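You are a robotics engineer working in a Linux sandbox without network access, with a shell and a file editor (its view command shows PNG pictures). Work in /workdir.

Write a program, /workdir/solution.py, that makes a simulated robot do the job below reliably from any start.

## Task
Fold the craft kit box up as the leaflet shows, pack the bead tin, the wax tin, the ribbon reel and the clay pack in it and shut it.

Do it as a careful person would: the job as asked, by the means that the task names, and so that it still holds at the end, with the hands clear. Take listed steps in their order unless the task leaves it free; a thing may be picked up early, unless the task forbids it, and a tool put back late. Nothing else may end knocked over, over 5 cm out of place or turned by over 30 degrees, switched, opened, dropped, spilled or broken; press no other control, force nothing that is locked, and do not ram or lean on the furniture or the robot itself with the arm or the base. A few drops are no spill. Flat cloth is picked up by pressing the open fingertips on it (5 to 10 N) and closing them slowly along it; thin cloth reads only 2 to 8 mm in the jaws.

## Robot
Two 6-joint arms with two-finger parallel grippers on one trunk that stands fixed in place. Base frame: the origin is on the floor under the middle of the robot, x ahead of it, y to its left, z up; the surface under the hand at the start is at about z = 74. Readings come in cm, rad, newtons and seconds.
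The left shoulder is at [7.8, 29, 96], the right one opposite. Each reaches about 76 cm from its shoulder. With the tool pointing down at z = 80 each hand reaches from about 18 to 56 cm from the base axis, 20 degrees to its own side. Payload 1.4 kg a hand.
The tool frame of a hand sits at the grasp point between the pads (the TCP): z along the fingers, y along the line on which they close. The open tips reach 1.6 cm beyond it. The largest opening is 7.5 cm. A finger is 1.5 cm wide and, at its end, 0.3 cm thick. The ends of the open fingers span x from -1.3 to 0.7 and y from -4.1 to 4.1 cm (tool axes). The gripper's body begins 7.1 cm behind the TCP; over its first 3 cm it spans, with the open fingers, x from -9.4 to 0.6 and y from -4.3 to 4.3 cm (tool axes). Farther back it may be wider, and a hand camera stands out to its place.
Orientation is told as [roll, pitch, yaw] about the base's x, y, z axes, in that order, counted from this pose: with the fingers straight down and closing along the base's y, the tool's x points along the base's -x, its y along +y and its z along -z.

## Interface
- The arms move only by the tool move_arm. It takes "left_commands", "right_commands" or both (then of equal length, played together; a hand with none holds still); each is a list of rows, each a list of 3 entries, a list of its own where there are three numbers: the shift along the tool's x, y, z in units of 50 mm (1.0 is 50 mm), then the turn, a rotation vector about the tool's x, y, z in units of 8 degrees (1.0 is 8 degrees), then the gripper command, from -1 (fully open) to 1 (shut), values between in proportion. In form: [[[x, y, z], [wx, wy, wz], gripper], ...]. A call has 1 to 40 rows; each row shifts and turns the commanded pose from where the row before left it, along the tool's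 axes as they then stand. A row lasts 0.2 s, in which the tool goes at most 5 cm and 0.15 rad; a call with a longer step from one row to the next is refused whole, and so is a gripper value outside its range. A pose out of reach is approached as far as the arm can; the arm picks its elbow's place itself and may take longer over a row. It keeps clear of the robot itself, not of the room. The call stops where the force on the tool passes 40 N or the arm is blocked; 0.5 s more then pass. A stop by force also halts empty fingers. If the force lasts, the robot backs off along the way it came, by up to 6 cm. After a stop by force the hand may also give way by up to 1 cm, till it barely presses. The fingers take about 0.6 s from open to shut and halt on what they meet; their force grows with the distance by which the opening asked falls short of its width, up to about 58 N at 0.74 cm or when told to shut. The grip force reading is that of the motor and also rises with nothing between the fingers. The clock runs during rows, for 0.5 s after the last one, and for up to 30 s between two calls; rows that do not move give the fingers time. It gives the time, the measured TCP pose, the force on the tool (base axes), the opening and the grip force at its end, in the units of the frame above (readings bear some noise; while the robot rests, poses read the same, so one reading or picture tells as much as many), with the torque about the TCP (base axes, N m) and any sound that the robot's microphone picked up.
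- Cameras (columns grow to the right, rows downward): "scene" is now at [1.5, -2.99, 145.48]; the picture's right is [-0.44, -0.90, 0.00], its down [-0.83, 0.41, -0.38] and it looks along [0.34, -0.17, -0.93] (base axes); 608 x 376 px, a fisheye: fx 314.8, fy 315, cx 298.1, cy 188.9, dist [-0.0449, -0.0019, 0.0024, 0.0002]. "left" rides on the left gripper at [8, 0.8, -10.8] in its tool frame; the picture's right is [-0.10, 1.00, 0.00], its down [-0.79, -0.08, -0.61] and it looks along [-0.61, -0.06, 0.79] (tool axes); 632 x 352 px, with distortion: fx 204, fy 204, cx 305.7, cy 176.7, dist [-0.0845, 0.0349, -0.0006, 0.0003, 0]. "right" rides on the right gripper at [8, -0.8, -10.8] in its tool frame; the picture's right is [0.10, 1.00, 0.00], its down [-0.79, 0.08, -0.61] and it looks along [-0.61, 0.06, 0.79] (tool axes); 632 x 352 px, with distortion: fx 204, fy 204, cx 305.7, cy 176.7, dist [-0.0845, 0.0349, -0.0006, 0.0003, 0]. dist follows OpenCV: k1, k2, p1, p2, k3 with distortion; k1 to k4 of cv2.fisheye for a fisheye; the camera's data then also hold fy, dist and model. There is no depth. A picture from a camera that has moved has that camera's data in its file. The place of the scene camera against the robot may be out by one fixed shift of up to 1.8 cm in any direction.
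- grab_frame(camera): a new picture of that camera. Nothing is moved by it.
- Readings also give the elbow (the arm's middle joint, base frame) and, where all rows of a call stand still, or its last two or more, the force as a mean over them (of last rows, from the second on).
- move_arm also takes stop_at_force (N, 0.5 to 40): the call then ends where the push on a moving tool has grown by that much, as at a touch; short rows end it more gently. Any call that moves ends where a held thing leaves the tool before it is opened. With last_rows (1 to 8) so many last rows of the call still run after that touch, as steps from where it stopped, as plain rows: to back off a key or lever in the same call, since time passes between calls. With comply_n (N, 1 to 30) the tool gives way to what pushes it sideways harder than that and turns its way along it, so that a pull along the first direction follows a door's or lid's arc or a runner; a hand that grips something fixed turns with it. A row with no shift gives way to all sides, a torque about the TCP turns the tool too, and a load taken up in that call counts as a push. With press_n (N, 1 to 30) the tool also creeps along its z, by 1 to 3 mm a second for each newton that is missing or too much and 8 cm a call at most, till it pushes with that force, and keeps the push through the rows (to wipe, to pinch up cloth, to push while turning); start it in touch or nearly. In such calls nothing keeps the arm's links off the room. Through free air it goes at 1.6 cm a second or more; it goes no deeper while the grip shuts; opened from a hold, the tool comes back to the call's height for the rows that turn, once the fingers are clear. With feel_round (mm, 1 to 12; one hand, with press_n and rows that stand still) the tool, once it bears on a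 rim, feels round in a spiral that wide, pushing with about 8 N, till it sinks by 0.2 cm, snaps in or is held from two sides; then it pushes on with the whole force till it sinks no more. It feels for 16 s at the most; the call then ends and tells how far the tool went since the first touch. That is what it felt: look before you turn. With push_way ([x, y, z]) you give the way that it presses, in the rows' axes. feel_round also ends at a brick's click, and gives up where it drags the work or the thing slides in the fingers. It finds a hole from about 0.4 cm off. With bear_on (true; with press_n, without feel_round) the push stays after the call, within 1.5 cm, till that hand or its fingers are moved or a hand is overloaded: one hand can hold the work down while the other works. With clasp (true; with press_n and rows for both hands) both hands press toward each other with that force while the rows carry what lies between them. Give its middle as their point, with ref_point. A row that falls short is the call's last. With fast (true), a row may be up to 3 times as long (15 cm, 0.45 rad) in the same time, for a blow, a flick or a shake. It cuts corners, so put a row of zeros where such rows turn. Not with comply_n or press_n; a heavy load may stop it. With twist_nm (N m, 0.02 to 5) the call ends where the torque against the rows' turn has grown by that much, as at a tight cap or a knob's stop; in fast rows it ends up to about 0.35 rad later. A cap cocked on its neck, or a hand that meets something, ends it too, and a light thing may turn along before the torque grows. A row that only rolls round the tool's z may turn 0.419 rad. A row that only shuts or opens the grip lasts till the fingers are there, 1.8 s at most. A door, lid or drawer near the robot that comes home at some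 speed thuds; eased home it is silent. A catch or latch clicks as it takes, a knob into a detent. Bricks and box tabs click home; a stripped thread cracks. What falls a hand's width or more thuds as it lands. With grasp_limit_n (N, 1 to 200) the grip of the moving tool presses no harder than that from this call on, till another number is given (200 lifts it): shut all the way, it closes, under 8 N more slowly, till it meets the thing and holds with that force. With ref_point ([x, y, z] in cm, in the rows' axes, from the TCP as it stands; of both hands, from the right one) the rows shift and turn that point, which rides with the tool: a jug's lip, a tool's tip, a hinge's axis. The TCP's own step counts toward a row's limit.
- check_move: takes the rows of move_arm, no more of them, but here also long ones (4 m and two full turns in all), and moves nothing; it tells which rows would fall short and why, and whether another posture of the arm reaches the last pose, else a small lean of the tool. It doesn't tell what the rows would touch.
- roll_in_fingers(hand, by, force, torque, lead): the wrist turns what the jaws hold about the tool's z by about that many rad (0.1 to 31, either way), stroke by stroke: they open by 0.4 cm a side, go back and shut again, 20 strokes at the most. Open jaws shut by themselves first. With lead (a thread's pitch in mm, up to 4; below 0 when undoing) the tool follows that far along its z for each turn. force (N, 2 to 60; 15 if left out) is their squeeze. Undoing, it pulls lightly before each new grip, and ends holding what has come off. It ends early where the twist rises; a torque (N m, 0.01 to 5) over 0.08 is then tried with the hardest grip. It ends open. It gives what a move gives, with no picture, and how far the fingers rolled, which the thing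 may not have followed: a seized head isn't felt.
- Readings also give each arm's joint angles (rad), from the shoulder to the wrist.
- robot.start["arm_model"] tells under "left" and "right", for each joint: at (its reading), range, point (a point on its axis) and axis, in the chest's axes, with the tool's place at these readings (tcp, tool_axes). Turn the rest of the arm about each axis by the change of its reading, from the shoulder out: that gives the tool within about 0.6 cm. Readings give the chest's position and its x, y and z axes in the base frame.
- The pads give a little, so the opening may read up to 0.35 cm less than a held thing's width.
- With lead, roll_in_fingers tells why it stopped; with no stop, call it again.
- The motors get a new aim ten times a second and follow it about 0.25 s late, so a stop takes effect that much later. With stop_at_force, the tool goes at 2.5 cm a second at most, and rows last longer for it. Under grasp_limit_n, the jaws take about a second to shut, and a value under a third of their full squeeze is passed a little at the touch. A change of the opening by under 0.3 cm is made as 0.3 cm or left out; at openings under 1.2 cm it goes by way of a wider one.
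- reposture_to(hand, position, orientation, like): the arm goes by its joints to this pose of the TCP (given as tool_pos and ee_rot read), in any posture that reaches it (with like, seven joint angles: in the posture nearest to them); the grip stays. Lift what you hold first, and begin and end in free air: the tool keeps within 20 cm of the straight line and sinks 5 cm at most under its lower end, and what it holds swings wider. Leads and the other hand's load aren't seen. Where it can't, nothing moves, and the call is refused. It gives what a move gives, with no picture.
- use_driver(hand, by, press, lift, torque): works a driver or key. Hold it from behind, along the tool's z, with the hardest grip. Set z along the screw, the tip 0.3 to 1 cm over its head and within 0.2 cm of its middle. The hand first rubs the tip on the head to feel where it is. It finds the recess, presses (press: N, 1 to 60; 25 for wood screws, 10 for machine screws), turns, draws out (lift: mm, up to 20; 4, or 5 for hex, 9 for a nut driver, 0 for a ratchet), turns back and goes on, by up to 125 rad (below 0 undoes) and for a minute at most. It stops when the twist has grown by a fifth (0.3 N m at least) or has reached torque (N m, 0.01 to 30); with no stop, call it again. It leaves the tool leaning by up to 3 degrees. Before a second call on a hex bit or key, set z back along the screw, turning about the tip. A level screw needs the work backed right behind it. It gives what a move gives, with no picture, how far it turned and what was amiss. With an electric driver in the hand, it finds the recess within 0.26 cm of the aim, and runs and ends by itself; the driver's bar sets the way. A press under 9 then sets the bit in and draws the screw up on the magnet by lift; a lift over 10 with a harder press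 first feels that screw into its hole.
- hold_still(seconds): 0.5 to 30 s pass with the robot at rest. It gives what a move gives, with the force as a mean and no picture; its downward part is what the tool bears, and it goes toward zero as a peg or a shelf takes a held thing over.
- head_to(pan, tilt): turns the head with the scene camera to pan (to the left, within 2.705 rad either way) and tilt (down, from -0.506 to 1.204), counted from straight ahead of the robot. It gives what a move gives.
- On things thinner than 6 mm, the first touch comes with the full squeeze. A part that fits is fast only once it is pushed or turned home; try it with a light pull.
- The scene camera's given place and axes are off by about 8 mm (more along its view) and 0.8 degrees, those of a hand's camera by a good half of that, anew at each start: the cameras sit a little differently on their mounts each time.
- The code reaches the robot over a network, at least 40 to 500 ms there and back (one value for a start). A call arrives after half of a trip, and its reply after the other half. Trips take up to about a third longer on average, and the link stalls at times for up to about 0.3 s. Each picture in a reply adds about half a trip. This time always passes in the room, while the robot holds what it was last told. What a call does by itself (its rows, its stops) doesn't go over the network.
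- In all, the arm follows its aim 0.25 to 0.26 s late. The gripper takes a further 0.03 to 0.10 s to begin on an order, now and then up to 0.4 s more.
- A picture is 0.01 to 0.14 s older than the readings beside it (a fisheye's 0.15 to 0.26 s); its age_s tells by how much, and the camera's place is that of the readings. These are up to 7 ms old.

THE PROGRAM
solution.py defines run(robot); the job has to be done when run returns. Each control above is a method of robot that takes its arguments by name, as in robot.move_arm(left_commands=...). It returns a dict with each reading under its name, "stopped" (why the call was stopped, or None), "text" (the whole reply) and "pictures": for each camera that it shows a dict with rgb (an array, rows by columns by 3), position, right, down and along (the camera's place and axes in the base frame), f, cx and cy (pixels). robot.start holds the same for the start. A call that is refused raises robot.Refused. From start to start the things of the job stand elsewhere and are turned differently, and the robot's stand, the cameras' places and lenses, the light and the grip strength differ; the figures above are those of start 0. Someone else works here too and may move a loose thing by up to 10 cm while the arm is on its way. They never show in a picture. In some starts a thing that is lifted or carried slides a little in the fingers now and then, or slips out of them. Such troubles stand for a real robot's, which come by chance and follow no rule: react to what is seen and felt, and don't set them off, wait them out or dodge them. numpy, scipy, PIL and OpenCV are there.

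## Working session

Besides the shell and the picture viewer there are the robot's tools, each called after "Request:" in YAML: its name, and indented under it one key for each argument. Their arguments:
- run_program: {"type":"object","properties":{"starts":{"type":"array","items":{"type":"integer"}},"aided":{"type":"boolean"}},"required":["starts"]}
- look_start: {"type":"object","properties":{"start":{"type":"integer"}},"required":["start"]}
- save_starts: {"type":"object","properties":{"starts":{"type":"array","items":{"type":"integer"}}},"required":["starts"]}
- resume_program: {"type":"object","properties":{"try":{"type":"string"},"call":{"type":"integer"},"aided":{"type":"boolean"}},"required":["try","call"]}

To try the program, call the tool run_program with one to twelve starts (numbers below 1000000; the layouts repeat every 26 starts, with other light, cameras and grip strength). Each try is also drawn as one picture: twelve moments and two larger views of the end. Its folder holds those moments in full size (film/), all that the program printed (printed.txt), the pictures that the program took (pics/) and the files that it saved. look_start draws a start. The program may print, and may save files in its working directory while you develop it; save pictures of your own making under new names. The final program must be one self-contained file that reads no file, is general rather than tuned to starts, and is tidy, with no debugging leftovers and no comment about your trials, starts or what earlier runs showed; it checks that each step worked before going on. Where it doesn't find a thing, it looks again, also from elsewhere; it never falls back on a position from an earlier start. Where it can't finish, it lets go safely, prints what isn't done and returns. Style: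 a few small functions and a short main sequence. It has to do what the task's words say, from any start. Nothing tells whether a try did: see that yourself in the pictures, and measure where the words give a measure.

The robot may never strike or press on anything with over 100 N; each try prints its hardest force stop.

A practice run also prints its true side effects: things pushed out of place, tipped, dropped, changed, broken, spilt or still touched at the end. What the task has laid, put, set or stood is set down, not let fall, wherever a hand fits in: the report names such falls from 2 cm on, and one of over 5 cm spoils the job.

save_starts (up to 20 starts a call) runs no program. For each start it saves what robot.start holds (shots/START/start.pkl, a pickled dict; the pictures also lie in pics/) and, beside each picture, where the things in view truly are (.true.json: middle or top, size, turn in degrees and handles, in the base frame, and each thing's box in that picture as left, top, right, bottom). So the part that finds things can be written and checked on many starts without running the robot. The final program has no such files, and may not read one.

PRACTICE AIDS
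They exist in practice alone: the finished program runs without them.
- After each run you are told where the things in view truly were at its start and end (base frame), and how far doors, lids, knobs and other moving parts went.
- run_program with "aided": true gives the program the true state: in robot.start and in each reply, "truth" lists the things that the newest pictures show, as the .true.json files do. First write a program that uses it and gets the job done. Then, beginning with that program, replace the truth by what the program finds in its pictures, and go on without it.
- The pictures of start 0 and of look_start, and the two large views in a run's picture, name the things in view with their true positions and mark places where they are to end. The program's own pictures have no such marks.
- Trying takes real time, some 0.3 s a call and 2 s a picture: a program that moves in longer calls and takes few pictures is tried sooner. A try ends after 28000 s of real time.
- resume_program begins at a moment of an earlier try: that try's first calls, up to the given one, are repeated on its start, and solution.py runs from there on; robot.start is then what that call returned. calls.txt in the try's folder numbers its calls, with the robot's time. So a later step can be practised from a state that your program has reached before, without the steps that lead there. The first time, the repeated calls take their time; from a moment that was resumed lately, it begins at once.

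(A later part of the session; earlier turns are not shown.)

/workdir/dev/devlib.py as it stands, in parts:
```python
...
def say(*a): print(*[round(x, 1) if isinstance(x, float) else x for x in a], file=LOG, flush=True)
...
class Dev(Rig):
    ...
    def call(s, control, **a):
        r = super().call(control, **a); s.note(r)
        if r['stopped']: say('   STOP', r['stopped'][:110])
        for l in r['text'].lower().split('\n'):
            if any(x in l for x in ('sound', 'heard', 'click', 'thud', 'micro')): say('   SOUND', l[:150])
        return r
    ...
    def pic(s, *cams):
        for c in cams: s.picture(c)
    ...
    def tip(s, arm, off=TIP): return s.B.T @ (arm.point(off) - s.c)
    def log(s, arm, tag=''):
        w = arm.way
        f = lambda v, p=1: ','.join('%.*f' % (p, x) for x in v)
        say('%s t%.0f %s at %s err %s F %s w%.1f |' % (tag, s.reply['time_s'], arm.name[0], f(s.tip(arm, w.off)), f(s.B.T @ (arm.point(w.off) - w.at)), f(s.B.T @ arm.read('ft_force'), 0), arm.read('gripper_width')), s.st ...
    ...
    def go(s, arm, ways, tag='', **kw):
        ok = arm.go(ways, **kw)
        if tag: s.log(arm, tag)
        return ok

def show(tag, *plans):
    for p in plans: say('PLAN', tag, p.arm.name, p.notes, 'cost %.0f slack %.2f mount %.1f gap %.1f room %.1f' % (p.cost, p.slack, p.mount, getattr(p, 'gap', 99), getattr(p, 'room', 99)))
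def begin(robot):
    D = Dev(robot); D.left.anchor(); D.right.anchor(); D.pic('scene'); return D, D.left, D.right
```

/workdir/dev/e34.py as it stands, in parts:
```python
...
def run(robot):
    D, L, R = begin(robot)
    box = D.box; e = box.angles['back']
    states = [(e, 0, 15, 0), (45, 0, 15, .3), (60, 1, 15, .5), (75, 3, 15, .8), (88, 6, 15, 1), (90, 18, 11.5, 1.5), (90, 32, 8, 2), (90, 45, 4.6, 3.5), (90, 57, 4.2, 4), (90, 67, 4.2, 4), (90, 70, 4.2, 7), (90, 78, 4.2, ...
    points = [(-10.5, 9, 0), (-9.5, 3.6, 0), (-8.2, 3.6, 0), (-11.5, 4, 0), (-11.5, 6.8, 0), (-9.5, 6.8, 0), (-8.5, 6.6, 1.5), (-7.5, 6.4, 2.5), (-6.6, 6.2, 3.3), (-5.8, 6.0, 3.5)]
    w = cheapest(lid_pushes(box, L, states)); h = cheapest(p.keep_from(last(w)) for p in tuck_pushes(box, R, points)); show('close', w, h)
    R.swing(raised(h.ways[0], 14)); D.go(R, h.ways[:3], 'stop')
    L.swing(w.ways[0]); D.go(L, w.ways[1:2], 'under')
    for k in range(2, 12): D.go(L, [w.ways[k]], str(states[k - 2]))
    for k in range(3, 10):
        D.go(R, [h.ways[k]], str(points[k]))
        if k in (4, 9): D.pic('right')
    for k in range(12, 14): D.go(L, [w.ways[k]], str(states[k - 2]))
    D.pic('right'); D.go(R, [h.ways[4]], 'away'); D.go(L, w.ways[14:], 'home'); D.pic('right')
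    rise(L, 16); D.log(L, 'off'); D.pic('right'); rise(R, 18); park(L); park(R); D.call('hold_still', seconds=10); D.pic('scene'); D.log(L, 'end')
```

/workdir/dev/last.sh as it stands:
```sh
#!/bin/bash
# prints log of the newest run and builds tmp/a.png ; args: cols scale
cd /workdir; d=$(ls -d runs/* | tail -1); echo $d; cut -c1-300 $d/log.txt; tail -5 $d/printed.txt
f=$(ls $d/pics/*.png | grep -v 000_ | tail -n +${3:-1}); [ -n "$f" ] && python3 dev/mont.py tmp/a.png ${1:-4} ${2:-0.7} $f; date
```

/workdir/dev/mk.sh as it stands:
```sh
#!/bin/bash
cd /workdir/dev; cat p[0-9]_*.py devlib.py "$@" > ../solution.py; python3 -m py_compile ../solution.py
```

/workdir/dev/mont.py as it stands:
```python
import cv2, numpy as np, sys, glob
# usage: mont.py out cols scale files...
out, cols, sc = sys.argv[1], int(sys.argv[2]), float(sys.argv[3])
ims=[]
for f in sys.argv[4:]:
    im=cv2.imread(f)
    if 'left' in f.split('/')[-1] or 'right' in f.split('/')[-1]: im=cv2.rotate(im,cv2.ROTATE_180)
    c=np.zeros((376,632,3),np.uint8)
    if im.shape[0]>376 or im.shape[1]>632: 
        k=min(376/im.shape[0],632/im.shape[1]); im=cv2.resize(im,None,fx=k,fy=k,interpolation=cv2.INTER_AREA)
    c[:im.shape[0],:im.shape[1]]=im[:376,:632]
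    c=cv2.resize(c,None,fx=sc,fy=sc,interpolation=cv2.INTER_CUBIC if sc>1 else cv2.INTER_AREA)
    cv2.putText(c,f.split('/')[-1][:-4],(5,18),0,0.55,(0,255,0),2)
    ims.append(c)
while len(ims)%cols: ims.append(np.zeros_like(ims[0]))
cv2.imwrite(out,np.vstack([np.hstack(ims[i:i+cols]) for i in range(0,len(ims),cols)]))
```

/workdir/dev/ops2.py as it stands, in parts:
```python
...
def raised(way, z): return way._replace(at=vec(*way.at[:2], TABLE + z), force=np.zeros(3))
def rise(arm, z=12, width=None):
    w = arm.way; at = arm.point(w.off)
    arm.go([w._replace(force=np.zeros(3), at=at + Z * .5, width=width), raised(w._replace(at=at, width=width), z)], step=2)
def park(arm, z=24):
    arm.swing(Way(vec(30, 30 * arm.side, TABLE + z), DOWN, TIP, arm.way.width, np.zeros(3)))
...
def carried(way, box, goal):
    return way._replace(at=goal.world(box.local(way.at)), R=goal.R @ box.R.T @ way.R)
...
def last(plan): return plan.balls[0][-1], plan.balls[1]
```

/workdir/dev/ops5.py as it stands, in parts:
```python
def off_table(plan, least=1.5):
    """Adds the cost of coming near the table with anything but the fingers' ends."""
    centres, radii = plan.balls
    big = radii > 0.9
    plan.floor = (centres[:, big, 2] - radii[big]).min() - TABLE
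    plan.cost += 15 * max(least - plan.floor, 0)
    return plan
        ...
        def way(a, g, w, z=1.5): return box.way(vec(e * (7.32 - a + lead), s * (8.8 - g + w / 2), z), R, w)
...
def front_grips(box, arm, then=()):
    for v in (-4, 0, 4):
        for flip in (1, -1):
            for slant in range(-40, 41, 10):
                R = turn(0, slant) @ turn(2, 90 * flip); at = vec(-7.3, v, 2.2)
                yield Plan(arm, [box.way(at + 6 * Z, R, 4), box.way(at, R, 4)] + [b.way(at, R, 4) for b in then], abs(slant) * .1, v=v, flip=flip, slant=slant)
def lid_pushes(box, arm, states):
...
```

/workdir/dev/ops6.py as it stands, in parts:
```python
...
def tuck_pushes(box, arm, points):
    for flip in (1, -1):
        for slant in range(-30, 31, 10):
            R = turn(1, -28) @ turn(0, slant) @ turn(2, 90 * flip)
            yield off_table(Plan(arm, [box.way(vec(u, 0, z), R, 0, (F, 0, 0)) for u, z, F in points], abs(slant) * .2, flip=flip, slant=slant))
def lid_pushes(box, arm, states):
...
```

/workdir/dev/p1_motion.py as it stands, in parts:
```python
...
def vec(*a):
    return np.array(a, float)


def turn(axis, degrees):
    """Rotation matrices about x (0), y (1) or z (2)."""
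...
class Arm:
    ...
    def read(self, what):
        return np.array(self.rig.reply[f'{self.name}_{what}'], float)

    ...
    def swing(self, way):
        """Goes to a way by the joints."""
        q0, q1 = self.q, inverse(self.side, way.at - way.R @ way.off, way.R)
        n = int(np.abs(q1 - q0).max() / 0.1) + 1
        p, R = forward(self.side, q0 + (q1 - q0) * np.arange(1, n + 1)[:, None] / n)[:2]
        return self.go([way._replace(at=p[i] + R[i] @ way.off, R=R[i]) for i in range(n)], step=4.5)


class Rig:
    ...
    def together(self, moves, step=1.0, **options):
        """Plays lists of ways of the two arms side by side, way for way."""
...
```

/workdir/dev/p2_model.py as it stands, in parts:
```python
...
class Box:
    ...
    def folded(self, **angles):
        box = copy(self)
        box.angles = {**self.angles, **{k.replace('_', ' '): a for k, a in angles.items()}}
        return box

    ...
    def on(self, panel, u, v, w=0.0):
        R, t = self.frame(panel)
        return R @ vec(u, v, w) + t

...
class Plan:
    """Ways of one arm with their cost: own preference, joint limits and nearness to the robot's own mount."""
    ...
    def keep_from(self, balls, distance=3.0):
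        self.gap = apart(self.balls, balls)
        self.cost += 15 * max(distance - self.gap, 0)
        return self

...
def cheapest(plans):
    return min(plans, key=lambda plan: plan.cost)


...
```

Request:
resume_program:
  try: "runs/042_start0"
  call: 500
  aided: true

```text
start 0: the program ran to its end; ended at 1173 s after 39 calls; force stops 0; side effects: none; picture: runs/043_start0/film.png
truly, at the start (base frame, cm): craft kit box middle [37.7, 16.8, 74.1], turned -98.0 degrees; bead tin middle [58.1, -12.1, 75.3], turned 171.0 degrees; craft kit box inside top [37.9, 16.8, 74.3], turned -98.0 degrees; wax tin middle [48.6, -10.6, 75.3], turned 171.0 degrees; ribbon reel middle [56.5, -21.6, 75.3], turned 171.0 degrees; clay pack middle [47.0, -20.1, 75.3], turned 171.0 degrees; craft kit box front wall middle [27.7, 18.3, 74.1], turned to -0.0 degrees (shut 90.0, open 0.0); craft kit box wall top middle [25.0, 18.6, 74.1], turned to -0.0 degrees (shut 90.0, open 0.0); craft kit box right front ear middle [26.0, 7.3, 74.1], turned to -0.0 degrees (shut 90.0, open 0.0); craft kit box inner wall middle [22.3, 19.0, 74.1], turned to -0.0 degrees (shut 90.0, open 0.0); craft kit box right side middle [36.2, 5.9, 74.1], turned to 0.0 degrees (shut 90.0, open 0.0); supplies tray middle [52.6, -16.1, 74.5], turned 171.0 degrees; craft kit box left front ear middle [29.1, 29.2, 74.1], turned to -0.0 degrees (shut 90.0, open 0.0); craft kit box left side middle [39.3, 27.8, 74.1], turned to 0.0 degrees (shut 90.0, open 0.0); craft kit box back wall middle [47.7, 15.4, 74.1], turned to -0.0 degrees (shut 90.0, open 0.0); craft kit box right back ear middle [46.1, 4.5, 74.1], turned to 0.0 degrees (shut 90.0, open 0.0)
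truly, at the end (base frame, cm): craft kit box middle [35.4, 10.7, 74.1], turned -44.0 degrees; bead tin middle [34.4, 14.3, 75.2], turned -142.0 degrees; craft kit box inside top [35.5, 10.8, 74.3], turned -44.0 degrees; wax tin middle [52.4, -14.2, 75.3], turned 171.0 degrees; ribbon reel middle [39.5, 9.6, 75.2], turned -172.0 degrees; clay pack middle [35.7, 5.6, 75.2], turned -133.0 degrees; craft kit box left lid wing middle [35.0, 21.9, 85.0], turned to 95.4 degrees (shut 90.0, open 0.0); craft kit box lid flap middle [40.3, 15.8, 93.3], turned to 40.8 degrees (shut 90.0, open 0.0); craft kit box lid middle [42.0, 17.7, 85.0], turned to 47.4 degrees (shut 90.0, open 0.0); craft kit box left back ear middle [36.2, 20.1, 76.5], turned to 90.1 degrees (shut 90.0, open 0.0); craft kit box left side middle [29.2, 16.6, 76.6], turned to 91.6 degrees (shut 90.0, open 0.0); craft kit box back wall middle [41.7, 17.3, 76.0], turned to 51.0 degrees (shut 90.0, open 0.0); craft kit box right lid wing middle [46.5, 10.8, 85.0], turned to 97.5 degrees (shut 90.0, open 0.0); craft kit box wall top middle [30.3, 5.4, 79.0], turned to 80.9 degrees (shut 90.0, open 0.0); craft kit box right back ear middle [44.9, 11.9, 76.6], turned to 87.4 degrees (shut 90.0, open 0.0); craft kit box inner wall middle [30.6, 5.7, 76.7], turned to 98.2 degrees (shut 90.0, open 0.0)
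truly, parts that move: craft kit box front wall turns from 90 (shut) to 0 (open) degrees: -0 at the start, -0 to 89.5 on the way, 89.5 at the end; craft kit box wall top turns from 90 (shut) to 0 (open) degrees: -0 at the start, -0 to 80.9 on the way, 80.9 at the end; craft kit box right front ear turns from 90 (shut) to 0 (open) degrees: -0 at the start, -0 to -0 on the way, -0 at the end; craft kit box inner wall turns from 90 (shut) to 0 (open) degrees: -0 at the start, -0 to 98.4 on the way, 98.2 at the end; craft kit box right side turns from 90 (shut) to 0 (open) degrees: 0 at the start, 0 to 89 on the way, 89 at the end; craft kit box left front ear turns from 90 (shut) to 0 (open) degrees: -0 at the start, -0 to -0 on the way, -0 at the end; craft kit box left side turns from 90 (shut) to 0 (open) degrees: 0 at the start, 0 to 91.6 on the way, 91.6 at the end; craft kit box back wall turns from 90 (shut) to 0 (open) degrees: -0 at the start, -0 to 90.6 on the way, 51 at the end
```

```bash
cd /workdir; dev/last.sh 3 0.8 2; tail -1 $(ls -d runs/* | tail -1)/calls.txt
```

```text
runs/043_start0
PLAN close left {'pitch': 20, 'roll': 0} cost 6 slack 0.28 mount 13.4 gap 99.0 room 99.0
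PLAN close right {'flip': -1, 'slant': 30} cost 6 slack 0.54 mount 3.1 gap 4.1 room 99.0
stop t1114 r at -8.2,-0.0,3.6 err 0.1,-0.1,-0.0 F -2,0,0 w0.0 | box 36.6 11.9 74.1 y43 t0 lw96 LS92 lbe88 tk45 B32 T81 I98 F90 rw98 RS89 rbe86
under t1119 l at 26.6,0.0,10.3 err 0.1,0.0,0.2 F -0,-0,1 w7.0 | box 36.5 11.9 74.1 y43 t0 tk49
(31.8, 0, 15, 0) t1120 l at 25.0,0.0,10.1 err 0.7,0.4,0.0 F 4,-1,1 w7.0 | box 36.3 11.7 74.1 y44 t0 tk74 L-1
(45, 0, 15, 0.3) t1122 l at 21.8,0.0,13.6 err 0.3,0.4,0.0 F 3,-3,2 w7.0 | box 36.3 11.7 74.1 y44 t0 tk68 L1
(60, 1, 15, 0.5) t1124 l at 17.8,-0.0,17.0 err 0.4,0.3,0.2 F 1,-0,0 w7.0 | box 36.3 11.7 74.1 y44 t0 tk47 L2 rbe87
(75, 3, 15, 0.8) t1126 l at 12.1,0.1,18.6 err -0.2,0.3,-0.2 F 1,-1,1 w7.0 | box 36.3 11.7 74.1 y44 t0 tk46 L5 B73
(88, 6, 15, 1) t1128 l at 7.0,0.3,18.7 err -0.3,0.4,-0.5 F 2,-2,-0 w7.0 | box 36.3 11.7 74.2 y44 t0 L6 B87
(90, 18, 11.5, 1.5) t1130 l at 4.4,-0.1,15.7 err -0.0,0.2,-0.2 F 2,-2,-0 w7.0 | box 36.3 11.8 74.3 y45 t1 lw95 L13 B90
(90, 32, 8, 2) t1131 l at 3.8,-0.3,11.6 err -0.1,0.2,-0.2 F 2,-0,1 w7.0 | box 36.0 11.8 74.1 y46 t0 L26 rbe90
(90, 45, 4.6, 3.5) t1133 l at 4.9,-0.2,8.0 err -0.1,0.2,-0.3 F 2,-1,2 w7.0 | box 36.0 11.7 74.1 y45 t0 lbe90 L36
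(90, 57, 4.2, 4) t1134 l at 4.9,-0.3,7.2 err 0.2,0.1,-0.2 F 2,-0,4 w7.0 | box 36.0 11.7 74.1 y45 t0 L45 B91
(90, 67, 4.2, 4) t1135 l at 4.4,-0.4,6.7 err 0.1,-0.0,-0.0 F 3,2,6 w7.0 | box 36.0 11.7 74.1 y45 t0 L57 B90
(-11.5, 4, 0) t1137 r at -11.3,0.4,3.7 err -0.3,0.2,-0.3 F 2,-0,-0 w0.0 | box 36.0 11.7 74.1 y45 t0 tk45 L60
(-11.5, 6.8, 0) t1138 r at -11.3,0.4,6.6 err -0.3,0.2,-0.2 F -1,-0,-1 w0.0 | box 36.0 11.7 74.1 y45 t0 L61
(-9.5, 6.8, 0) t1140 r at -9.0,0.2,6.6 err 0.0,0.1,-0.2 F -1,0,-0 w0.0 | box 36.0 11.7 74.1 y45 t0 L62
(-8.5, 6.6, 1.5) t1141 r at -8.1,0.2,6.4 err -0.1,0.1,-0.2 F -5,-0,1 w0.0 | box 36.0 11.7 74.1 y45 t0 tk52
(-7.5, 6.4, 2.5) t1142 r at -7.6,0.1,5.8 err -0.6,0.1,-0.6 F -5,-0,0 w0.0 | box 36.0 11.7 74.1 y45 t0 tk66 L60
(-6.6, 6.2, 3.3) t1143 r at -6.5,0.1,5.9 err -0.4,0.1,-0.3 F -4,0,-0 w0.0 | box 36.0 11.7 74.1 y45 t0 tk84 L57
(-5.8, 6.0, 3.5) t1144 r at -5.8,0.1,5.6 err -0.5,0.1,-0.4 F -5,1,-2 w0.0 | box 36.0 11.7 74.1 y45 t0 tk94 L56
(90, 70, 4.2, 7) t1145 l at 4.4,-0.4,6.7 err 0.2,-0.1,0.2 F 4,0,12 w7.0 | box 36.0 11.7 74.1 y45 t0 tk95
(90, 78, 4.2, 14) t1146 l at 4.4,-0.4,6.4 err 0.3,-0.1,0.5 F 5,1,20 w7.0 | box 36.0 11.7 74.1 y45 t0 tk94 L57
away t1149 r at -11.2,0.3,6.5 err -0.2,0.1,-0.3 F 1,-0,-1 w0.0 | box 36.0 11.7 74.1 y45 t0 lbe91 tk31 L86 B91
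home t1150 l at 3.9,-0.4,5.1 err -0.0,-0.1,-0.0 F 2,2,19 w7.0 | box 36.0 11.7 74.1 y45 t0 
off t1153 l at 5.0,-0.5,16.2 err -0.0,-0.3,0.2 F -0,0,0 w7.0 | box 35.4 10.7 74.1 y46 t0 tk41 L53 B59
end t1173 l at 9.8,17.7,24.0 err -0.3,0.4,-0.0 F 1,-0,0 w7.0 | box 35.4 10.7 74.1 y46 t0 lbe90 L47 B51 rbe87
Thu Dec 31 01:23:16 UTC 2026
539 1172.9 s grab_frame
```

View /workdir/tmp/a.png

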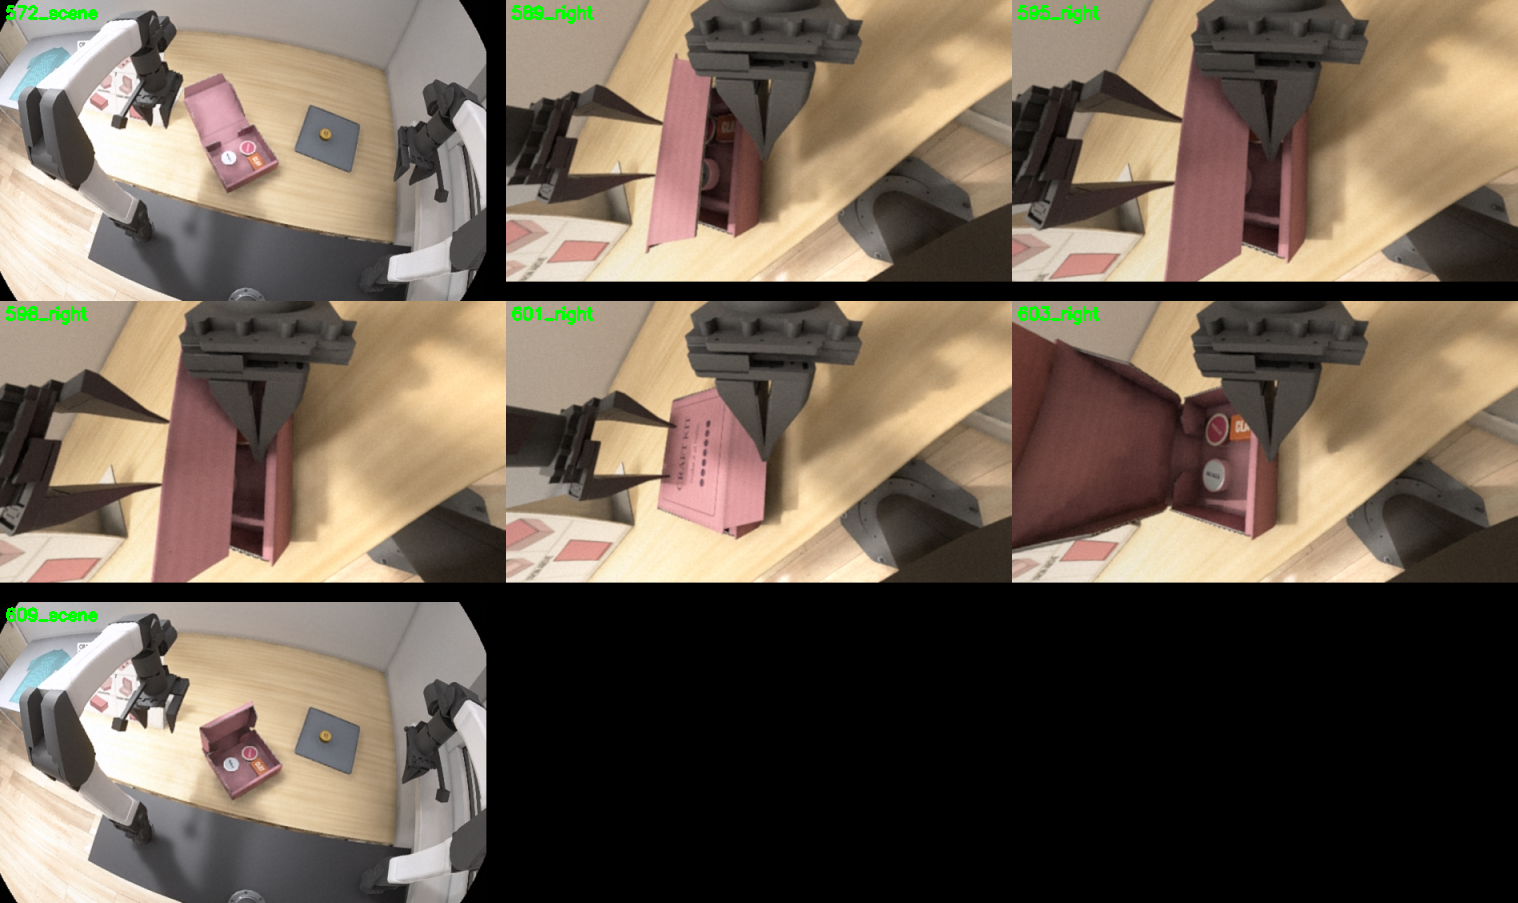

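```bash
cd /workdir; sed -i 's/R = turn(1, -28) @ turn(0, slant)/R = turn(1, -15) @ turn(0, slant)/' dev/ops6.py
python3 - <<'E'
s=open('/workdir/dev/e34.py').read()
i=s.index('    states = ['); j=s.index('    w = cheapest')
s=s[:i]+'''    states = [(e, 0, 15, 0), (45, 0, 15, .3), (60, 1, 15, .5), (75, 3, 15, .8), (88, 6, 15, 1), (90, 18, 11.5, 1.5), (90, 32, 9.5, 2), (90, 45, 8, 2.5), (90, 57, 8, 3), (90, 70, 8, 3), (90, 74, 8, 7), (90, 82, 8, 14), (90, 90, 8, 16)]
    points = [(-10.5, 9, 0), (-9.5, 3.6, 0), (-8.2, 3.6, 0), (-11.5, 4, 0), (-11.5, 6.6, 0), (-9.5, 6.6, 0), (-8.5, 6.6, 1.5), (-7.5, 6.6, 3), (-6.4, 6.6, 4), (-6.2, 5.4, 4)]
'''+s[j:]
s=s.replace("for k in range(2, 12): D.go(L, [w.ways[k]], str(states[k - 2]))","D.go(L, w.ways[2:10], '45')\n    for k in range(10, 12): D.go(L, [w.ways[k]], str(states[k - 2]))")
open('/workdir/dev/e34.py','w').write(s)
E
dev/mk.sh ops2.py ops3.py ops4.py ops5.py ops6.py e34.py
```

```text
(no output)
```

Request:
resume_program:
  try: "runs/042_start0"
  call: 500
  aided: true

```text
start 0: the program ran to its end; ended at 1169 s after 32 calls; force stops 0; side effects: none; picture: runs/044_start0/film.png
truly, at the start (base frame, cm): craft kit box middle [37.7, 16.8, 74.1], turned -98.0 degrees; bead tin middle [58.1, -12.1, 75.3], turned 171.0 degrees; craft kit box inside top [37.9, 16.8, 74.3], turned -98.0 degrees; wax tin middle [48.6, -10.6, 75.3], turned 171.0 degrees; ribbon reel middle [56.5, -21.6, 75.3], turned 171.0 degrees; clay pack middle [47.0, -20.1, 75.3], turned 171.0 degrees; craft kit box front wall middle [27.7, 18.3, 74.1], turned to -0.0 degrees (shut 90.0, open 0.0); craft kit box wall top middle [25.0, 18.6, 74.1], turned to -0.0 degrees (shut 90.0, open 0.0); craft kit box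 right front ear middle [26.0, 7.3, 74.1], turned to -0.0 degrees (shut 90.0, open 0.0); craft kit box inner wall middle [22.3, 19.0, 74.1], turned to -0.0 degrees (shut 90.0, open 0.0); craft kit box right side middle [36.2, 5.9, 74.1], turned to 0.0 degrees (shut 90.0, open 0.0); supplies tray middle [52.6, -16.1, 74.5], turned 171.0 degrees; craft kit box left front ear middle [29.1, 29.2, 74.1], turned to -0.0 degrees (shut 90.0, open 0.0); craft kit box left side middle [39.3, 27.8, 74.1], turned to 0.0 degrees (shut 90.0, open 0.0); craft kit box back wall middle [47.7, 15.4, 74.1], turned to -0.0 degrees (shut 90.0, open 0.0); craft kit box right back ear middle [46.1, 4.5, 74.1], turned to 0.0 degrees (shut 90.0, open 0.0)
truly, at the end (base frame, cm): craft kit box middle [36.3, 12.0, 74.1], turned -45.0 degrees; bead tin middle [35.4, 15.5, 75.2], turned -143.0 degrees; craft kit box inside top [36.4, 12.1, 74.3], turned -45.0 degrees; wax tin middle [52.4, -14.2, 75.3], turned 171.0 degrees; ribbon reel middle [40.4, 10.7, 75.2], turned -174.0 degrees; clay pack middle [36.4, 6.8, 75.2], turned -135.0 degrees; craft kit box left lid wing middle [35.9, 22.9, 84.8], turned to 95.4 degrees (shut 90.0, open 0.0); craft kit box lid flap middle [40.9, 16.5, 93.4], turned to 28.9 degrees (shut 90.0, open 0.0); craft kit box lid middle [42.9, 18.5, 84.9], turned to 50.8 degrees (shut 90.0, open 0.0); craft kit box left side middle [30.3, 18.1, 76.6], turned to 91.6 degrees (shut 90.0, open 0.0); craft kit box left back ear middle [37.4, 21.3, 76.5], turned to 90.1 degrees (shut 90.0, open 0.0); craft kit box back wall middle [42.9, 18.5, 76.0], turned to 51.1 degrees (shut 90.0, open 0.0); craft kit box right lid wing middle [47.2, 11.5, 84.8], turned to 97.3 degrees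 (shut 90.0, open 0.0); craft kit box wall top middle [31.1, 6.9, 79.0], turned to 82.0 degrees (shut 90.0, open 0.0); craft kit box inner wall middle [31.4, 7.1, 76.7], turned to 97.1 degrees (shut 90.0, open 0.0); craft kit box front wall middle [30.8, 6.6, 76.6], turned to 89.5 degrees (shut 90.0, open 0.0)
truly, parts that move: craft kit box front wall turns from 90 (shut) to 0 (open) degrees: -0 at the start, -0 to 90.5 on the way, 89.5 at the end; craft kit box wall top turns from 90 (shut) to 0 (open) degrees: -0 at the start, -0 to 82 on the way, 82 at the end; craft kit box right front ear turns from 90 (shut) to 0 (open) degrees: -0 at the start, -0 to -0 on the way, -0 at the end; craft kit box inner wall turns from 90 (shut) to 0 (open) degrees: -0 at the start, -0 to 98.4 on the way, 97.1 at the end; craft kit box right side turns from 90 (shut) to 0 (open) degrees: 0 at the start, 0 to 89 on the way, 89 at the end; craft kit box left front ear turns from 90 (shut) to 0 (open) degrees: -0 at the start, -0 to -0 on the way, -0 at the end; craft kit box left side turns from 90 (shut) to 0 (open) degrees: 0 at the start, 0 to 91.6 on the way, 91.6 at the end; craft kit box back wall turns from 90 (shut) to 0 (open) degrees: -0 at the start, -0 to 90.6 on the way, 51.1 at the end
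```

```bash
cd /workdir; dev/last.sh 3 0.8 3; tail -1 $(ls -d runs/* | tail -1)/calls.txt
```

```text
runs/044_start0
PLAN close left {'pitch': 20, 'roll': 0} cost 6 slack 0.28 mount 10.8 gap 99.0 room 99.0
PLAN close right {'flip': -1, 'slant': 20} cost 65 slack 0.47 mount 4.4 gap -1.1 room 99.0
stop t1114 r at -8.1,0.1,3.6 err 0.1,0.1,-0.0 F -2,0,0 w0.0 | box 36.5 11.9 74.1 y43 t0 lw96 LS92 lbe88 tk45 B32 T81 I98 F90 rw98 RS89 rbe86
under t1120 l at 26.7,-0.0,10.3 err 0.1,-0.1,0.2 F 1,1,2 w7.0 | box 36.5 11.8 74.1 y43 t0 tk46
45 t1128 l at 2.7,-0.3,10.4 err -0.1,0.0,-0.3 F 2,1,1 w7.0 | box 35.9 11.6 74.1 y46 t0 lw95 lbe90 L39 B90 rbe90
(90, 57, 8, 3) t1129 l at 1.6,-0.3,9.1 err -0.1,0.0,-0.3 F 2,-1,4 w7.0 | box 35.9 11.6 74.1 y46 t0 tk41 L52
(90, 70, 8, 3) t1130 l at 1.2,-0.3,8.3 err 0.4,-0.1,0.4 F 3,1,9 w7.0 | box 35.9 11.6 74.1 y46 t0 tk12 L62 B89
(-11.5, 4, 0) t1132 r at -11.2,0.4,3.6 err -0.7,0.2,-0.4 F 1,-0,-1 w0.0 | box 35.7 11.3 74.1 y45 t0 tk17 L67 B90
(-11.5, 6.6, 0) t1133 r at -10.4,0.3,6.5 err 0.1,0.1,-0.1 F -0,0,-1 w0.0 | box 35.7 11.3 74.1 y45 t0 tk24 L69
(-9.5, 6.6, 0) t1134 r at -10.1,0.4,5.8 err -1.5,0.2,-0.8 F -3,-0,-1 w0.0 | box 35.7 11.3 74.1 y45 t0 tk40 L71 B89
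(-8.5, 6.6, 1.5) t1135 r at -9.6,0.3,5.4 err -2.1,0.1,-1.2 F -6,-1,0 w0.0 | box 35.7 11.3 74.1 y45 t0 tk44 L75 B85 rbe89
(-7.5, 6.6, 3) t1137 r at -8.7,0.3,5.4 err -2.1,0.1,-1.2 F -7,-1,-0 w0.0 | box 35.8 11.3 74.1 y45 t0 lbe89 tk59
(-6.4, 6.6, 4) t1138 r at -7.7,0.2,5.4 err -1.6,-0.0,-1.2 F -6,0,-3 w0.0 | box 36.3 11.6 74.1 y44 t0 tk77 L76
(-6.2, 5.4, 4) t1139 r at -7.4,0.3,5.5 err -1.2,0.0,0.1 F -8,-1,4 w0.0 | box 36.6 11.8 74.1 y44 t0 tk82 B86 rw97
(90, 74, 8, 7) t1141 l at 0.3,-0.2,7.1 err 0.4,-0.3,-0.2 F 2,-1,8 w7.0 | box 36.6 11.9 74.1 y44 t0 tk85 L78
(90, 82, 8, 14) t1142 l at 0.3,-0.1,6.8 err 0.6,-0.2,0.6 F 5,-1,22 w7.0 | box 36.6 11.9 74.1 y44 t0 
away t1144 r at -11.3,0.1,6.5 err 0.3,0.1,-0.1 F 1,-1,-1 w0.0 | box 36.4 12.1 74.1 y44 t0 lbe91 tk16 L87 B91 T82 I97
home t1145 l at -0.2,-0.2,5.2 err 0.2,-0.0,0.1 F 1,2,21 w7.0 | box 36.4 12.1 74.1 y44 t0 lbe90 tk10 L88 B90 F89 rbe90
off t1148 l at -0.0,-0.6,16.0 err 0.1,-0.3,-0.0 F 1,-1,-1 w7.0 | box 36.3 12.0 74.1 y44 t0 tk28 L58 B71 F90
end t1169 l at 7.8,17.4,24.1 err -0.4,0.2,0.1 F -1,-1,1 w7.0 | box 36.3 12.0 74.1 y45 t0 tk29 L51 B51 rbe88
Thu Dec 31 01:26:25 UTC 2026
532 1168.8 s grab_frame
```

```bash
cd /workdir; cat > dev/e34.py <<'E'
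def run(robot):
    D, L, R = begin(robot)
    box = D.box; e = box.angles['back']
    states = [(e, 0, 15, 0), (45, 0, 15, .3), (60, 1, 15, .5), (75, 3, 15, .8), (88, 6, 15, 1), (90, 18, 11.5, 1.5), (90, 32, 9, 2), (90, 45, 7, 2.5)]
    tucks = [(58, 42, 0, 3), (58, 52, 1.5, 3), (58, 68, 3, 3), (59, 85, 4.5, 3.5), (61, 104, 5, 4), (66, 106, 5, 4), (72, 106, 5, 5), (77, 106, 5, 12), (83, 106, 4, 16)]
    states += [(90, a, 7, F) for a, _, _, F in tucks] + [(90, 90, 7, 16)]
    tips = [box.folded(back=90, lid=a, tuck=t).on('tuck', 30.8, 0, -.15) for a, t, _, _ in tucks]
    points = [(-10.5, 9, 0), (-9.5, 3.6, 0), (-8.2, 3.6, 0), (-12, 4, 0), (-12, tips[0][2] - 1.6, 0)] + [(min(p[0] - .3, -5.7), max(p[2] - 1.6, 5.4), t[2]) for p, t in zip(tips, tucks)]
    w = cheapest(lid_pushes(box, L, states)); h = cheapest(p.keep_from(last(w)) for p in tuck_pushes(box, R, points)); show('close', w, h)
    R.swing(raised(h.ways[0], 14)); D.go(R, h.ways[:3], 'stop')
    L.swing(w.ways[0]); D.go(L, w.ways[1:10], '45')
    D.go(R, h.ways[3:5], 'clear')
    for k in range(len(tucks)):
        D.together({L: [w.ways[10 + k]], R: [h.ways[5 + k]]}); D.log(R, str(tucks[k])); say('      ', D.tip(L, L.way.off), L.read('ft_force'))
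        if k in (0, 4, 6): D.pic('right')
    D.pic('right'); D.go(R, [h.ways[-1]._replace(force=0 * Z), h.ways[4]], 'away'); D.go(L, w.ways[-1:], 'home'); D.pic('right')
    rise(L, 16); D.log(L, 'off'); D.pic('right'); rise(R, 18); park(L); park(R); D.call('hold_still', seconds=10); D.pic('scene'); D.log(L, 'end')
E
sed -i 's/R = turn(1, -15) @ turn(0, slant)/R = turn(1, -20) @ turn(0, slant)/' dev/ops6.py; dev/mk.sh ops2.py ops3.py ops4.py ops5.py ops6.py e34.py
```

```text
(no output)
```

Request:
resume_program:
  try: "runs/042_start0"
  call: 500
  aided: true

```text
start 0: the program ran to its end; ended at 1170 s after 32 calls; force stops 0; side effects: none; picture: runs/045_start0/film.png
truly, at the start (base frame, cm): craft kit box middle [37.7, 16.8, 74.1], turned -98.0 degrees; bead tin middle [58.1, -12.1, 75.3], turned 171.0 degrees; craft kit box inside top [37.9, 16.8, 74.3], turned -98.0 degrees; wax tin middle [48.6, -10.6, 75.3], turned 171.0 degrees; ribbon reel middle [56.5, -21.6, 75.3], turned 171.0 degrees; clay pack middle [47.0, -20.1, 75.3], turned 171.0 degrees; craft kit box front wall middle [27.7, 18.3, 74.1], turned to -0.0 degrees (shut 90.0, open 0.0); craft kit box wall top middle [25.0, 18.6, 74.1], turned to -0.0 degrees (shut 90.0, open 0.0); craft kit box right front ear middle [26.0, 7.3, 74.1], turned to -0.0 degrees (shut 90.0, open 0.0); craft kit box inner wall middle [22.3, 19.0, 74.1], turned to -0.0 degrees (shut 90.0, open 0.0); craft kit box right side middle [36.2, 5.9, 74.1], turned to 0.0 degrees (shut 90.0, open 0.0); supplies tray middle [52.6, -16.1, 74.5], turned 171.0 degrees; craft kit box left front ear middle [29.1, 29.2, 74.1], turned to -0.0 degrees (shut 90.0, open 0.0); craft kit box left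 side middle [39.3, 27.8, 74.1], turned to 0.0 degrees (shut 90.0, open 0.0); craft kit box back wall middle [47.7, 15.4, 74.1], turned to -0.0 degrees (shut 90.0, open 0.0); craft kit box right back ear middle [46.1, 4.5, 74.1], turned to 0.0 degrees (shut 90.0, open 0.0)
truly, at the end (base frame, cm): craft kit box middle [28.0, 4.8, 74.1], turned -44.0 degrees; bead tin middle [27.2, 8.6, 75.2], turned -142.0 degrees; craft kit box inside top [28.1, 5.0, 74.3], turned -44.0 degrees; wax tin middle [52.4, -14.2, 75.3], turned 171.0 degrees; ribbon reel middle [32.3, 3.9, 75.2], turned -172.0 degrees; clay pack middle [28.6, -0.1, 75.2], turned -132.0 degrees; craft kit box lid flap middle [38.3, 15.7, 92.2], turned to 51.5 degrees (shut 90.0, open 0.0); craft kit box left lid wing middle [30.5, 19.2, 84.6], turned to 95.4 degrees (shut 90.0, open 0.0); craft kit box lid middle [37.5, 14.9, 83.7], turned to 36.1 degrees (shut 90.0, open 0.0); craft kit box left back ear middle [28.7, 14.2, 76.5], turned to 89.7 degrees (shut 90.0, open 0.0); craft kit box right lid wing middle [42.1, 8.2, 84.6], turned to 97.5 degrees (shut 90.0, open 0.0); craft kit box back wall middle [34.6, 11.8, 75.6], turned to 35.6 degrees (shut 90.0, open 0.0); craft kit box left side middle [21.7, 10.8, 76.6], turned to 91.6 degrees (shut 90.0, open 0.0); craft kit box right back ear middle [37.4, 6.1, 76.6], turned to 87.3 degrees (shut 90.0, open 0.0); craft kit box wall top middle [22.9, -0.5, 79.0], turned to 80.7 degrees (shut 90.0, open 0.0); supplies tray middle [52.6, -16.1, 74.5], turned 171.0 degrees
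truly, parts that move: craft kit box front wall turns from 90 (shut) to 0 (open) degrees: -0 at the start, -0 to 89.5 on the way, 89.5 at the end; craft kit box wall top turns from 90 (shut) to 0 (open) degrees: -0 at the start, -0 to 80.7 on the way, 80.7 at the end; craft kit box right front ear turns from 90 (shut) to 0 (open) degrees: -0 at the start, -0 to -0 on the way, -0 at the end; craft kit box inner wall turns from 90 (shut) to 0 (open) degrees: -0 at the start, -0 to 98.4 on the way, 98.4 at the end; craft kit box right side turns from 90 (shut) to 0 (open) degrees: 0 at the start, 0 to 88.7 on the way, 88.7 at the end; craft kit box left front ear turns from 90 (shut) to 0 (open) degrees: -0 at the start, -0 to -0 on the way, -0 at the end; craft kit box left side turns from 90 (shut) to 0 (open) degrees: 0 at the start, 0 to 91.6 on the way, 91.6 at the end; craft kit box back wall turns from 90 (shut) to 0 (open) degrees: -0 at the start, -0 to 90.5 on the way, 35.6 at the end
```

```bash
cd /workdir; dev/last.sh 3 0.8 3; tail -1 $(ls -d runs/* | tail -1)/calls.txt
```

```text
runs/045_start0
PLAN close left {'pitch': 20, 'roll': 0} cost 6 slack 0.28 mount 11.5 gap 99.0 room 99.0
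PLAN close right {'flip': -1, 'slant': 20} cost 39 slack 0.47 mount 3.2 gap 0.7 room 99.0
stop t1114 r at -8.1,0.1,3.6 err 0.1,0.1,0.0 F -2,-0,0 w0.0 | box 36.5 11.9 74.1 y43 t0 lw96 LS92 lbe88 tk45 B32 T81 I98 F90 rw98 RS89 rbe86
45 t1127 l at 3.7,-0.2,9.8 err 0.0,0.2,-0.2 F 3,0,3 w7.0 | box 35.7 11.5 74.1 y46 t0 lw95 lbe90 tk46 L35 B90 rbe90
clear t1130 r at -6.9,0.4,10.5 err 0.2,0.1,0.1 F 0,1,-0 w0.0 | box 32.9 8.7 74.1 y46 t0 L20 B80 rbe89
(58, 42, 0, 3) t1132 r at -1.0,0.3,10.5 err -0.0,0.2,0.1 F -2,-1,0 w0.0 | box 30.8 6.5 74.1 y47 t0 L19 B69 rbe88
       [9.  0.  8.3] [0.8 0.8 2.4]
(58, 52, 1.5, 3) t1133 r at -0.1,0.2,10.1 err 0.7,0.0,0.4 F -1,-1,0 w0.0 | box 30.8 6.5 74.1 y47 t0 
       [9.  0.  8.3] [0.7 1.8 3.8]
(58, 68, 3, 3) t1135 r at 1.6,0.1,9.8 err 1.8,-0.0,1.1 F -2,1,-0 w0.0 | box 30.8 6.5 74.1 y47 t0 
       [ 9.  -0.   8.3] [1.6 1.  2.8]
(59, 85, 4.5, 3.5) t1136 r at 3.3,-0.2,9.3 err 2.9,-0.2,1.8 F -1,0,-0 w0.0 | box 30.8 6.5 74.1 y47 t0 tk48 B70
       [ 8.9 -0.   8.2] [0.3 2.2 3.7]
(61, 104, 5, 4) t1137 r at 4.8,-0.3,8.5 err 3.3,-0.2,2.0 F -1,0,-0 w0.0 | box 30.8 6.5 74.1 y47 t0 tk49
       [ 8.9 -0.   8.2] [-0.8  1.   3.5]
(66, 106, 5, 4) t1138 r at 5.0,-0.3,7.6 err 3.6,-0.3,2.2 F -0,-1,1 w0.0 | box 30.8 6.5 74.1 y47 t0 tk57
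       [ 8.8 -0.1  7.7] [1.8 0.6 4. ]
(72, 106, 5, 5) t1140 r at 4.8,-0.3,7.2 err 3.3,-0.2,1.8 F 1,0,-0 w0.0 | box 30.7 6.4 74.1 y47 t0 tk71
       [ 8.9 -0.1  6.9] [1.9 2.2 5. ]
(77, 106, 5, 12) t1141 r at 5.6,-0.4,7.2 err 3.3,-0.2,1.8 F 0,-0,0 w0.0 | box 30.0 5.9 74.1 y47 t0 tk90 L23 B66
       [9.1 0.2 5.4] [1.1 2.3 8.4]
(83, 106, 4, 16) t1142 r at 5.4,-0.4,7.1 err 2.9,-0.2,1.7 F -2,0,1 w0.0 | box 30.0 5.9 74.1 y47 t0 L41 B50 rbe87
       [10.   0.2  4.6] [ 1.5  3.7 12.6]
away t1145 r at -1.9,0.4,10.2 err -0.2,0.2,-0.2 F 2,0,-1 w0.0 | box 29.0 4.8 74.1 y47 t0 L60 B30
home t1146 l at 11.6,0.4,2.5 err 0.6,1.2,-2.6 F 1,0,5 w7.0 | box 28.9 4.8 74.1 y47 t0 L74 B18
off t1149 l at 12.4,-0.3,16.1 err 0.1,-0.3,0.1 F -0,-0,-1 w7.0 | box 28.0 4.8 74.1 y46 t0 tk52 L44 B17
end t1170 l at 19.0,16.2,24.0 err -0.5,0.2,0.0 F 1,-1,1 w7.0 | box 28.0 4.8 74.1 y46 t0 L36 B36
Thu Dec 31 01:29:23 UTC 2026
532 1169.8 s grab_frame
```

```bash
cd /workdir; python3 - <<'E'
s=open('dev/ops6.py').read()
s=s.replace("""            R = turn(1, -20) @ turn(0, slant) @ turn(2, 90 * flip)
            yield off_table(Plan(arm, [box.way(vec(u, 0, z), R, 0, (F, 0, 0)) for u, z, F in points]""","""            R = turn(0, slant) @ turn(2, 90 * flip)
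            yield off_table(Plan(arm, [box.way(vec(u, 0, z), turn(1, -35 if z < 5 else -22) @ R, 0, (F, 0, 0)) for u, z, F in points]""")
open('dev/ops6.py','w').write(s)
s=open('dev/e34.py').read()
s=s.replace("    D.go(R, h.ways[3:5], 'clear')\n","""    new = D.box; w.ways = [carried(x, box, new) for x in w.ways]; h.ways = [carried(x, box, new) for x in h.ways]
    D.go(L, w.ways[10:11], '58')
    D.go(R, h.ways[3:5], 'clear')
""").replace("(-10.5, 9, 0), (-9.5, 3.6, 0)","(-12, 4.9, 0), (-9.5, 3.6, 0)")
open('dev/e34.py','w').write(s)
E
dev/mk.sh ops2.py ops3.py ops4.py ops5.py ops6.py e34.py
```

```text
(no output)
```

Request:
resume_program:
  try: "runs/042_start0"
  call: 500
  aided: true

```text
start 0: the program ran to its end; ended at 1171 s after 33 calls; force stops 0; side effects: none; picture: runs/046_start0/film.png
truly, at the start (base frame, cm): craft kit box middle [37.7, 16.8, 74.1], turned -98.0 degrees; bead tin middle [58.1, -12.1, 75.3], turned 171.0 degrees; craft kit box inside top [37.9, 16.8, 74.3], turned -98.0 degrees; wax tin middle [48.6, -10.6, 75.3], turned 171.0 degrees; ribbon reel middle [56.5, -21.6, 75.3], turned 171.0 degrees; clay pack middle [47.0, -20.1, 75.3], turned 171.0 degrees; craft kit box front wall middle [27.7, 18.3, 74.1], turned to -0.0 degrees (shut 90.0, open 0.0); craft kit box wall top middle [25.0, 18.6, 74.1], turned to -0.0 degrees (shut 90.0, open 0.0); craft kit box right front ear middle [26.0, 7.3, 74.1], turned to -0.0 degrees (shut 90.0, open 0.0); craft kit box inner wall middle [22.3, 19.0, 74.1], turned to -0.0 degrees (shut 90.0, open 0.0); craft kit box right side middle [36.2, 5.9, 74.1], turned to 0.0 degrees (shut 90.0, open 0.0); supplies tray middle [52.6, -16.1, 74.5], turned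 171.0 degrees; craft kit box left front ear middle [29.1, 29.2, 74.1], turned to -0.0 degrees (shut 90.0, open 0.0); craft kit box left side middle [39.3, 27.8, 74.1], turned to 0.0 degrees (shut 90.0, open 0.0); craft kit box back wall middle [47.7, 15.4, 74.1], turned to -0.0 degrees (shut 90.0, open 0.0); craft kit box right back ear middle [46.1, 4.5, 74.1], turned to 0.0 degrees (shut 90.0, open 0.0)
truly, at the end (base frame, cm): craft kit box middle [34.6, 10.2, 74.1], turned -41.0 degrees; bead tin middle [33.4, 13.7, 75.2], turned -139.0 degrees; craft kit box inside top [34.8, 10.4, 74.3], turned -41.0 degrees; wax tin middle [52.4, -14.2, 75.3], turned 171.0 degrees; ribbon reel middle [38.8, 9.3, 75.2], turned -169.0 degrees; clay pack middle [35.2, 5.0, 75.2], turned -130.0 degrees; craft kit box left back ear middle [35.0, 19.7, 76.5], turned to 89.5 degrees (shut 90.0, open 0.0); craft kit box left lid wing middle [28.8, 15.8, 77.7], turned to 95.0 degrees (shut 90.0, open 0.0); craft kit box left side middle [28.2, 15.9, 76.6], turned to 91.6 degrees (shut 90.0, open 0.0); craft kit box lid middle [35.1, 10.8, 79.5], turned to 88.5 degrees (shut 90.0, open 0.0); craft kit box back wall middle [39.7, 16.1, 76.6], turned to 87.0 degrees (shut 90.0, open 0.0); craft kit box wall top middle [29.8, 4.7, 79.0], turned to 80.7 degrees (shut 90.0, open 0.0); craft kit box lid flap middle [30.4, 5.3, 78.1], turned to 90.0 degrees (shut 90.0, open 0.0); craft kit box right back ear middle [44.0, 11.9, 76.6], turned to 89.3 degrees (shut 90.0, open 0.0); craft kit box inner wall middle [30.1, 5.0, 76.7], turned to 98.3 degrees (shut 90.0, open 0.0); craft kit box front wall middle [29.6, 4.4, 76.6], turned to 89.5 degrees (shut 90.0, open 0.0)
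truly, parts that move: craft kit box front wall turns from 90 (shut) to 0 (open) degrees: -0 at the start, -0 to 89.5 on the way, 89.5 at the end; craft kit box wall top turns from 90 (shut) to 0 (open) degrees: -0 at the start, -0 to 80.7 on the way, 80.7 at the end; craft kit box right front ear turns from 90 (shut) to 0 (open) degrees: -0 at the start, -0 to -0 on the way, -0 at the end; craft kit box inner wall turns from 90 (shut) to 0 (open) degrees: -0 at the start, -0 to 98.4 on the way, 98.3 at the end; craft kit box right side turns from 90 (shut) to 0 (open) degrees: 0 at the start, 0 to 88.7 on the way, 88.7 at the end; craft kit box left front ear turns from 90 (shut) to 0 (open) degrees: -0 at the start, -0 to -0 on the way, -0 at the end; craft kit box left side turns from 90 (shut) to 0 (open) degrees: 0 at the start, 0 to 91.6 on the way, 91.6 at the end; craft kit box back wall turns from 90 (shut) to 0 (open) degrees: -0 at the start, -0 to 90.5 on the way, 87 at the end
```

```bash
cd /workdir; dev/last.sh 3 0.8 3; tail -1 $(ls -d runs/* | tail -1)/calls.txt
```

```text
runs/046_start0
PLAN close left {'pitch': 20, 'roll': 0} cost 6 slack 0.28 mount 11.5 gap 99.0 room 99.0
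PLAN close right {'flip': -1, 'slant': 30} cost 51 slack 0.54 mount 1.2 gap 1.2 room 99.0
stop t1114 r at -8.2,-0.1,3.6 err 0.1,-0.1,0.0 F -2,-0,0 w0.0 | box 36.6 12.0 74.1 y43 t0 lw96 LS92 lbe88 tk45 B32 T81 I98 F90 rw98 RS89 rbe86
45 t1128 l at 3.3,-0.4,9.7 err 0.0,0.1,-0.3 F 3,-0,2 w7.0 | box 35.9 11.8 74.1 y46 t0 lw95 lbe90 tk46 L38 B90 rbe90
58 t1129 l at 1.8,-0.1,8.3 err 0.1,0.1,-0.5 F 3,-1,1 w7.0 | box 35.8 11.9 74.1 y47 t0 L59
clear t1132 r at -11.5,-0.1,10.5 err 0.3,-0.2,0.1 F 0,-1,-0 w0.0 | box 35.7 11.8 74.1 y47 t0 
(58, 42, 0, 3) t1134 r at -8.8,-0.1,10.3 err -0.1,-0.1,-0.1 F -1,0,0 w0.0 | box 35.7 11.8 74.1 y47 t0 
       [ 1.7 -0.1  8.3] [ 1.1 -0.3  1. ]
(58, 52, 1.5, 3) t1135 r at -8.5,-0.1,9.7 err -0.0,-0.1,0.0 F -4,1,0 w0.0 | box 35.7 11.8 74.1 y47 t0 tk56
       [ 1.7 -0.1  8.3] [2.7 1.8 1.7]
(58, 68, 3, 3) t1136 r at -7.8,-0.1,8.8 err 0.2,-0.1,0.1 F -4,0,1 w0.0 | box 35.7 11.8 74.1 y47 t0 tk73 L58
       [ 1.8 -0.1  8.3] [2.8 1.7 2.2]
(59, 85, 4.5, 3.5) t1137 r at -6.5,-0.2,7.9 err 0.7,-0.2,0.4 F -4,1,0 w0.0 | box 35.7 11.7 74.1 y47 t0 tk94
       [ 1.9 -0.1  8.4] [2.2 1.8 3.5]
(61, 104, 5, 4) t1138 r at -4.9,-0.1,7.2 err 1.4,-0.5,0.8 F -4,1,0 w0.0 | box 36.0 11.7 74.1 y49 t0 tk118 L60
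       [ 1.8 -0.   8.3] [3.  2.  3.4]
(66, 106, 5, 4) t1140 r at -4.7,-0.2,6.3 err 1.7,-0.7,0.9 F -3,-0,1 w0.0 | box 36.0 11.7 74.1 y49 t0 tk122 L66 B87 rbe89
       [ 1.8 -0.1  7.9] [1.3 2.6 1.4]
(72, 106, 5, 5) t1141 r at -5.5,-0.2,5.5 err 1.1,-0.7,0.1 F -3,-0,-2 w0.0 | box 36.0 11.7 74.1 y49 t0 tk116 L69 B89 rbe90
       [ 1.4 -0.1  7.3] [0.1 2.8 7.6]
(77, 106, 5, 12) t1143 r at -5.9,-0.3,5.1 err 0.6,-0.8,-0.3 F -4,-1,-0 w0.0 | box 36.0 11.7 74.1 y49 t0 tk110 L80 B86 rbe89
       [ 1.3 -0.   6.5] [ 2.1  4.6 15.7]
(83, 106, 4, 16) t1144 r at -5.9,-0.3,5.0 err 0.5,-0.7,-0.4 F -5,-1,-0 w0.0 | box 36.0 11.7 74.1 y49 t0 lbe89 tk109 L81 F89 rw97
       [ 1.4 -0.1  6.3] [ 0.1  4.1 20. ]
away t1147 r at -10.3,0.5,10.0 err -0.2,-0.3,-0.4 F 2,1,-1 w0.0 | box 34.7 10.3 74.1 y49 t0 lbe90 tk104 L88 B87 F90
home t1148 l at 1.7,0.0,5.4 err -0.9,-0.0,0.3 F 0,3,22 w7.0 | box 34.7 10.3 74.1 y49 t0 L89
off t1151 l at 1.7,-0.3,16.3 err -0.1,-0.3,0.3 F -1,0,-1 w7.0 | box 34.6 10.2 74.1 y49 t0 tk90 L88
end t1171 l at 11.5,16.6,24.1 err -0.4,0.2,0.1 F 1,0,0 w7.0 | box 34.6 10.2 74.1 y49 t0 
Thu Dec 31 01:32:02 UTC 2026
533 1170.8 s grab_frame
```

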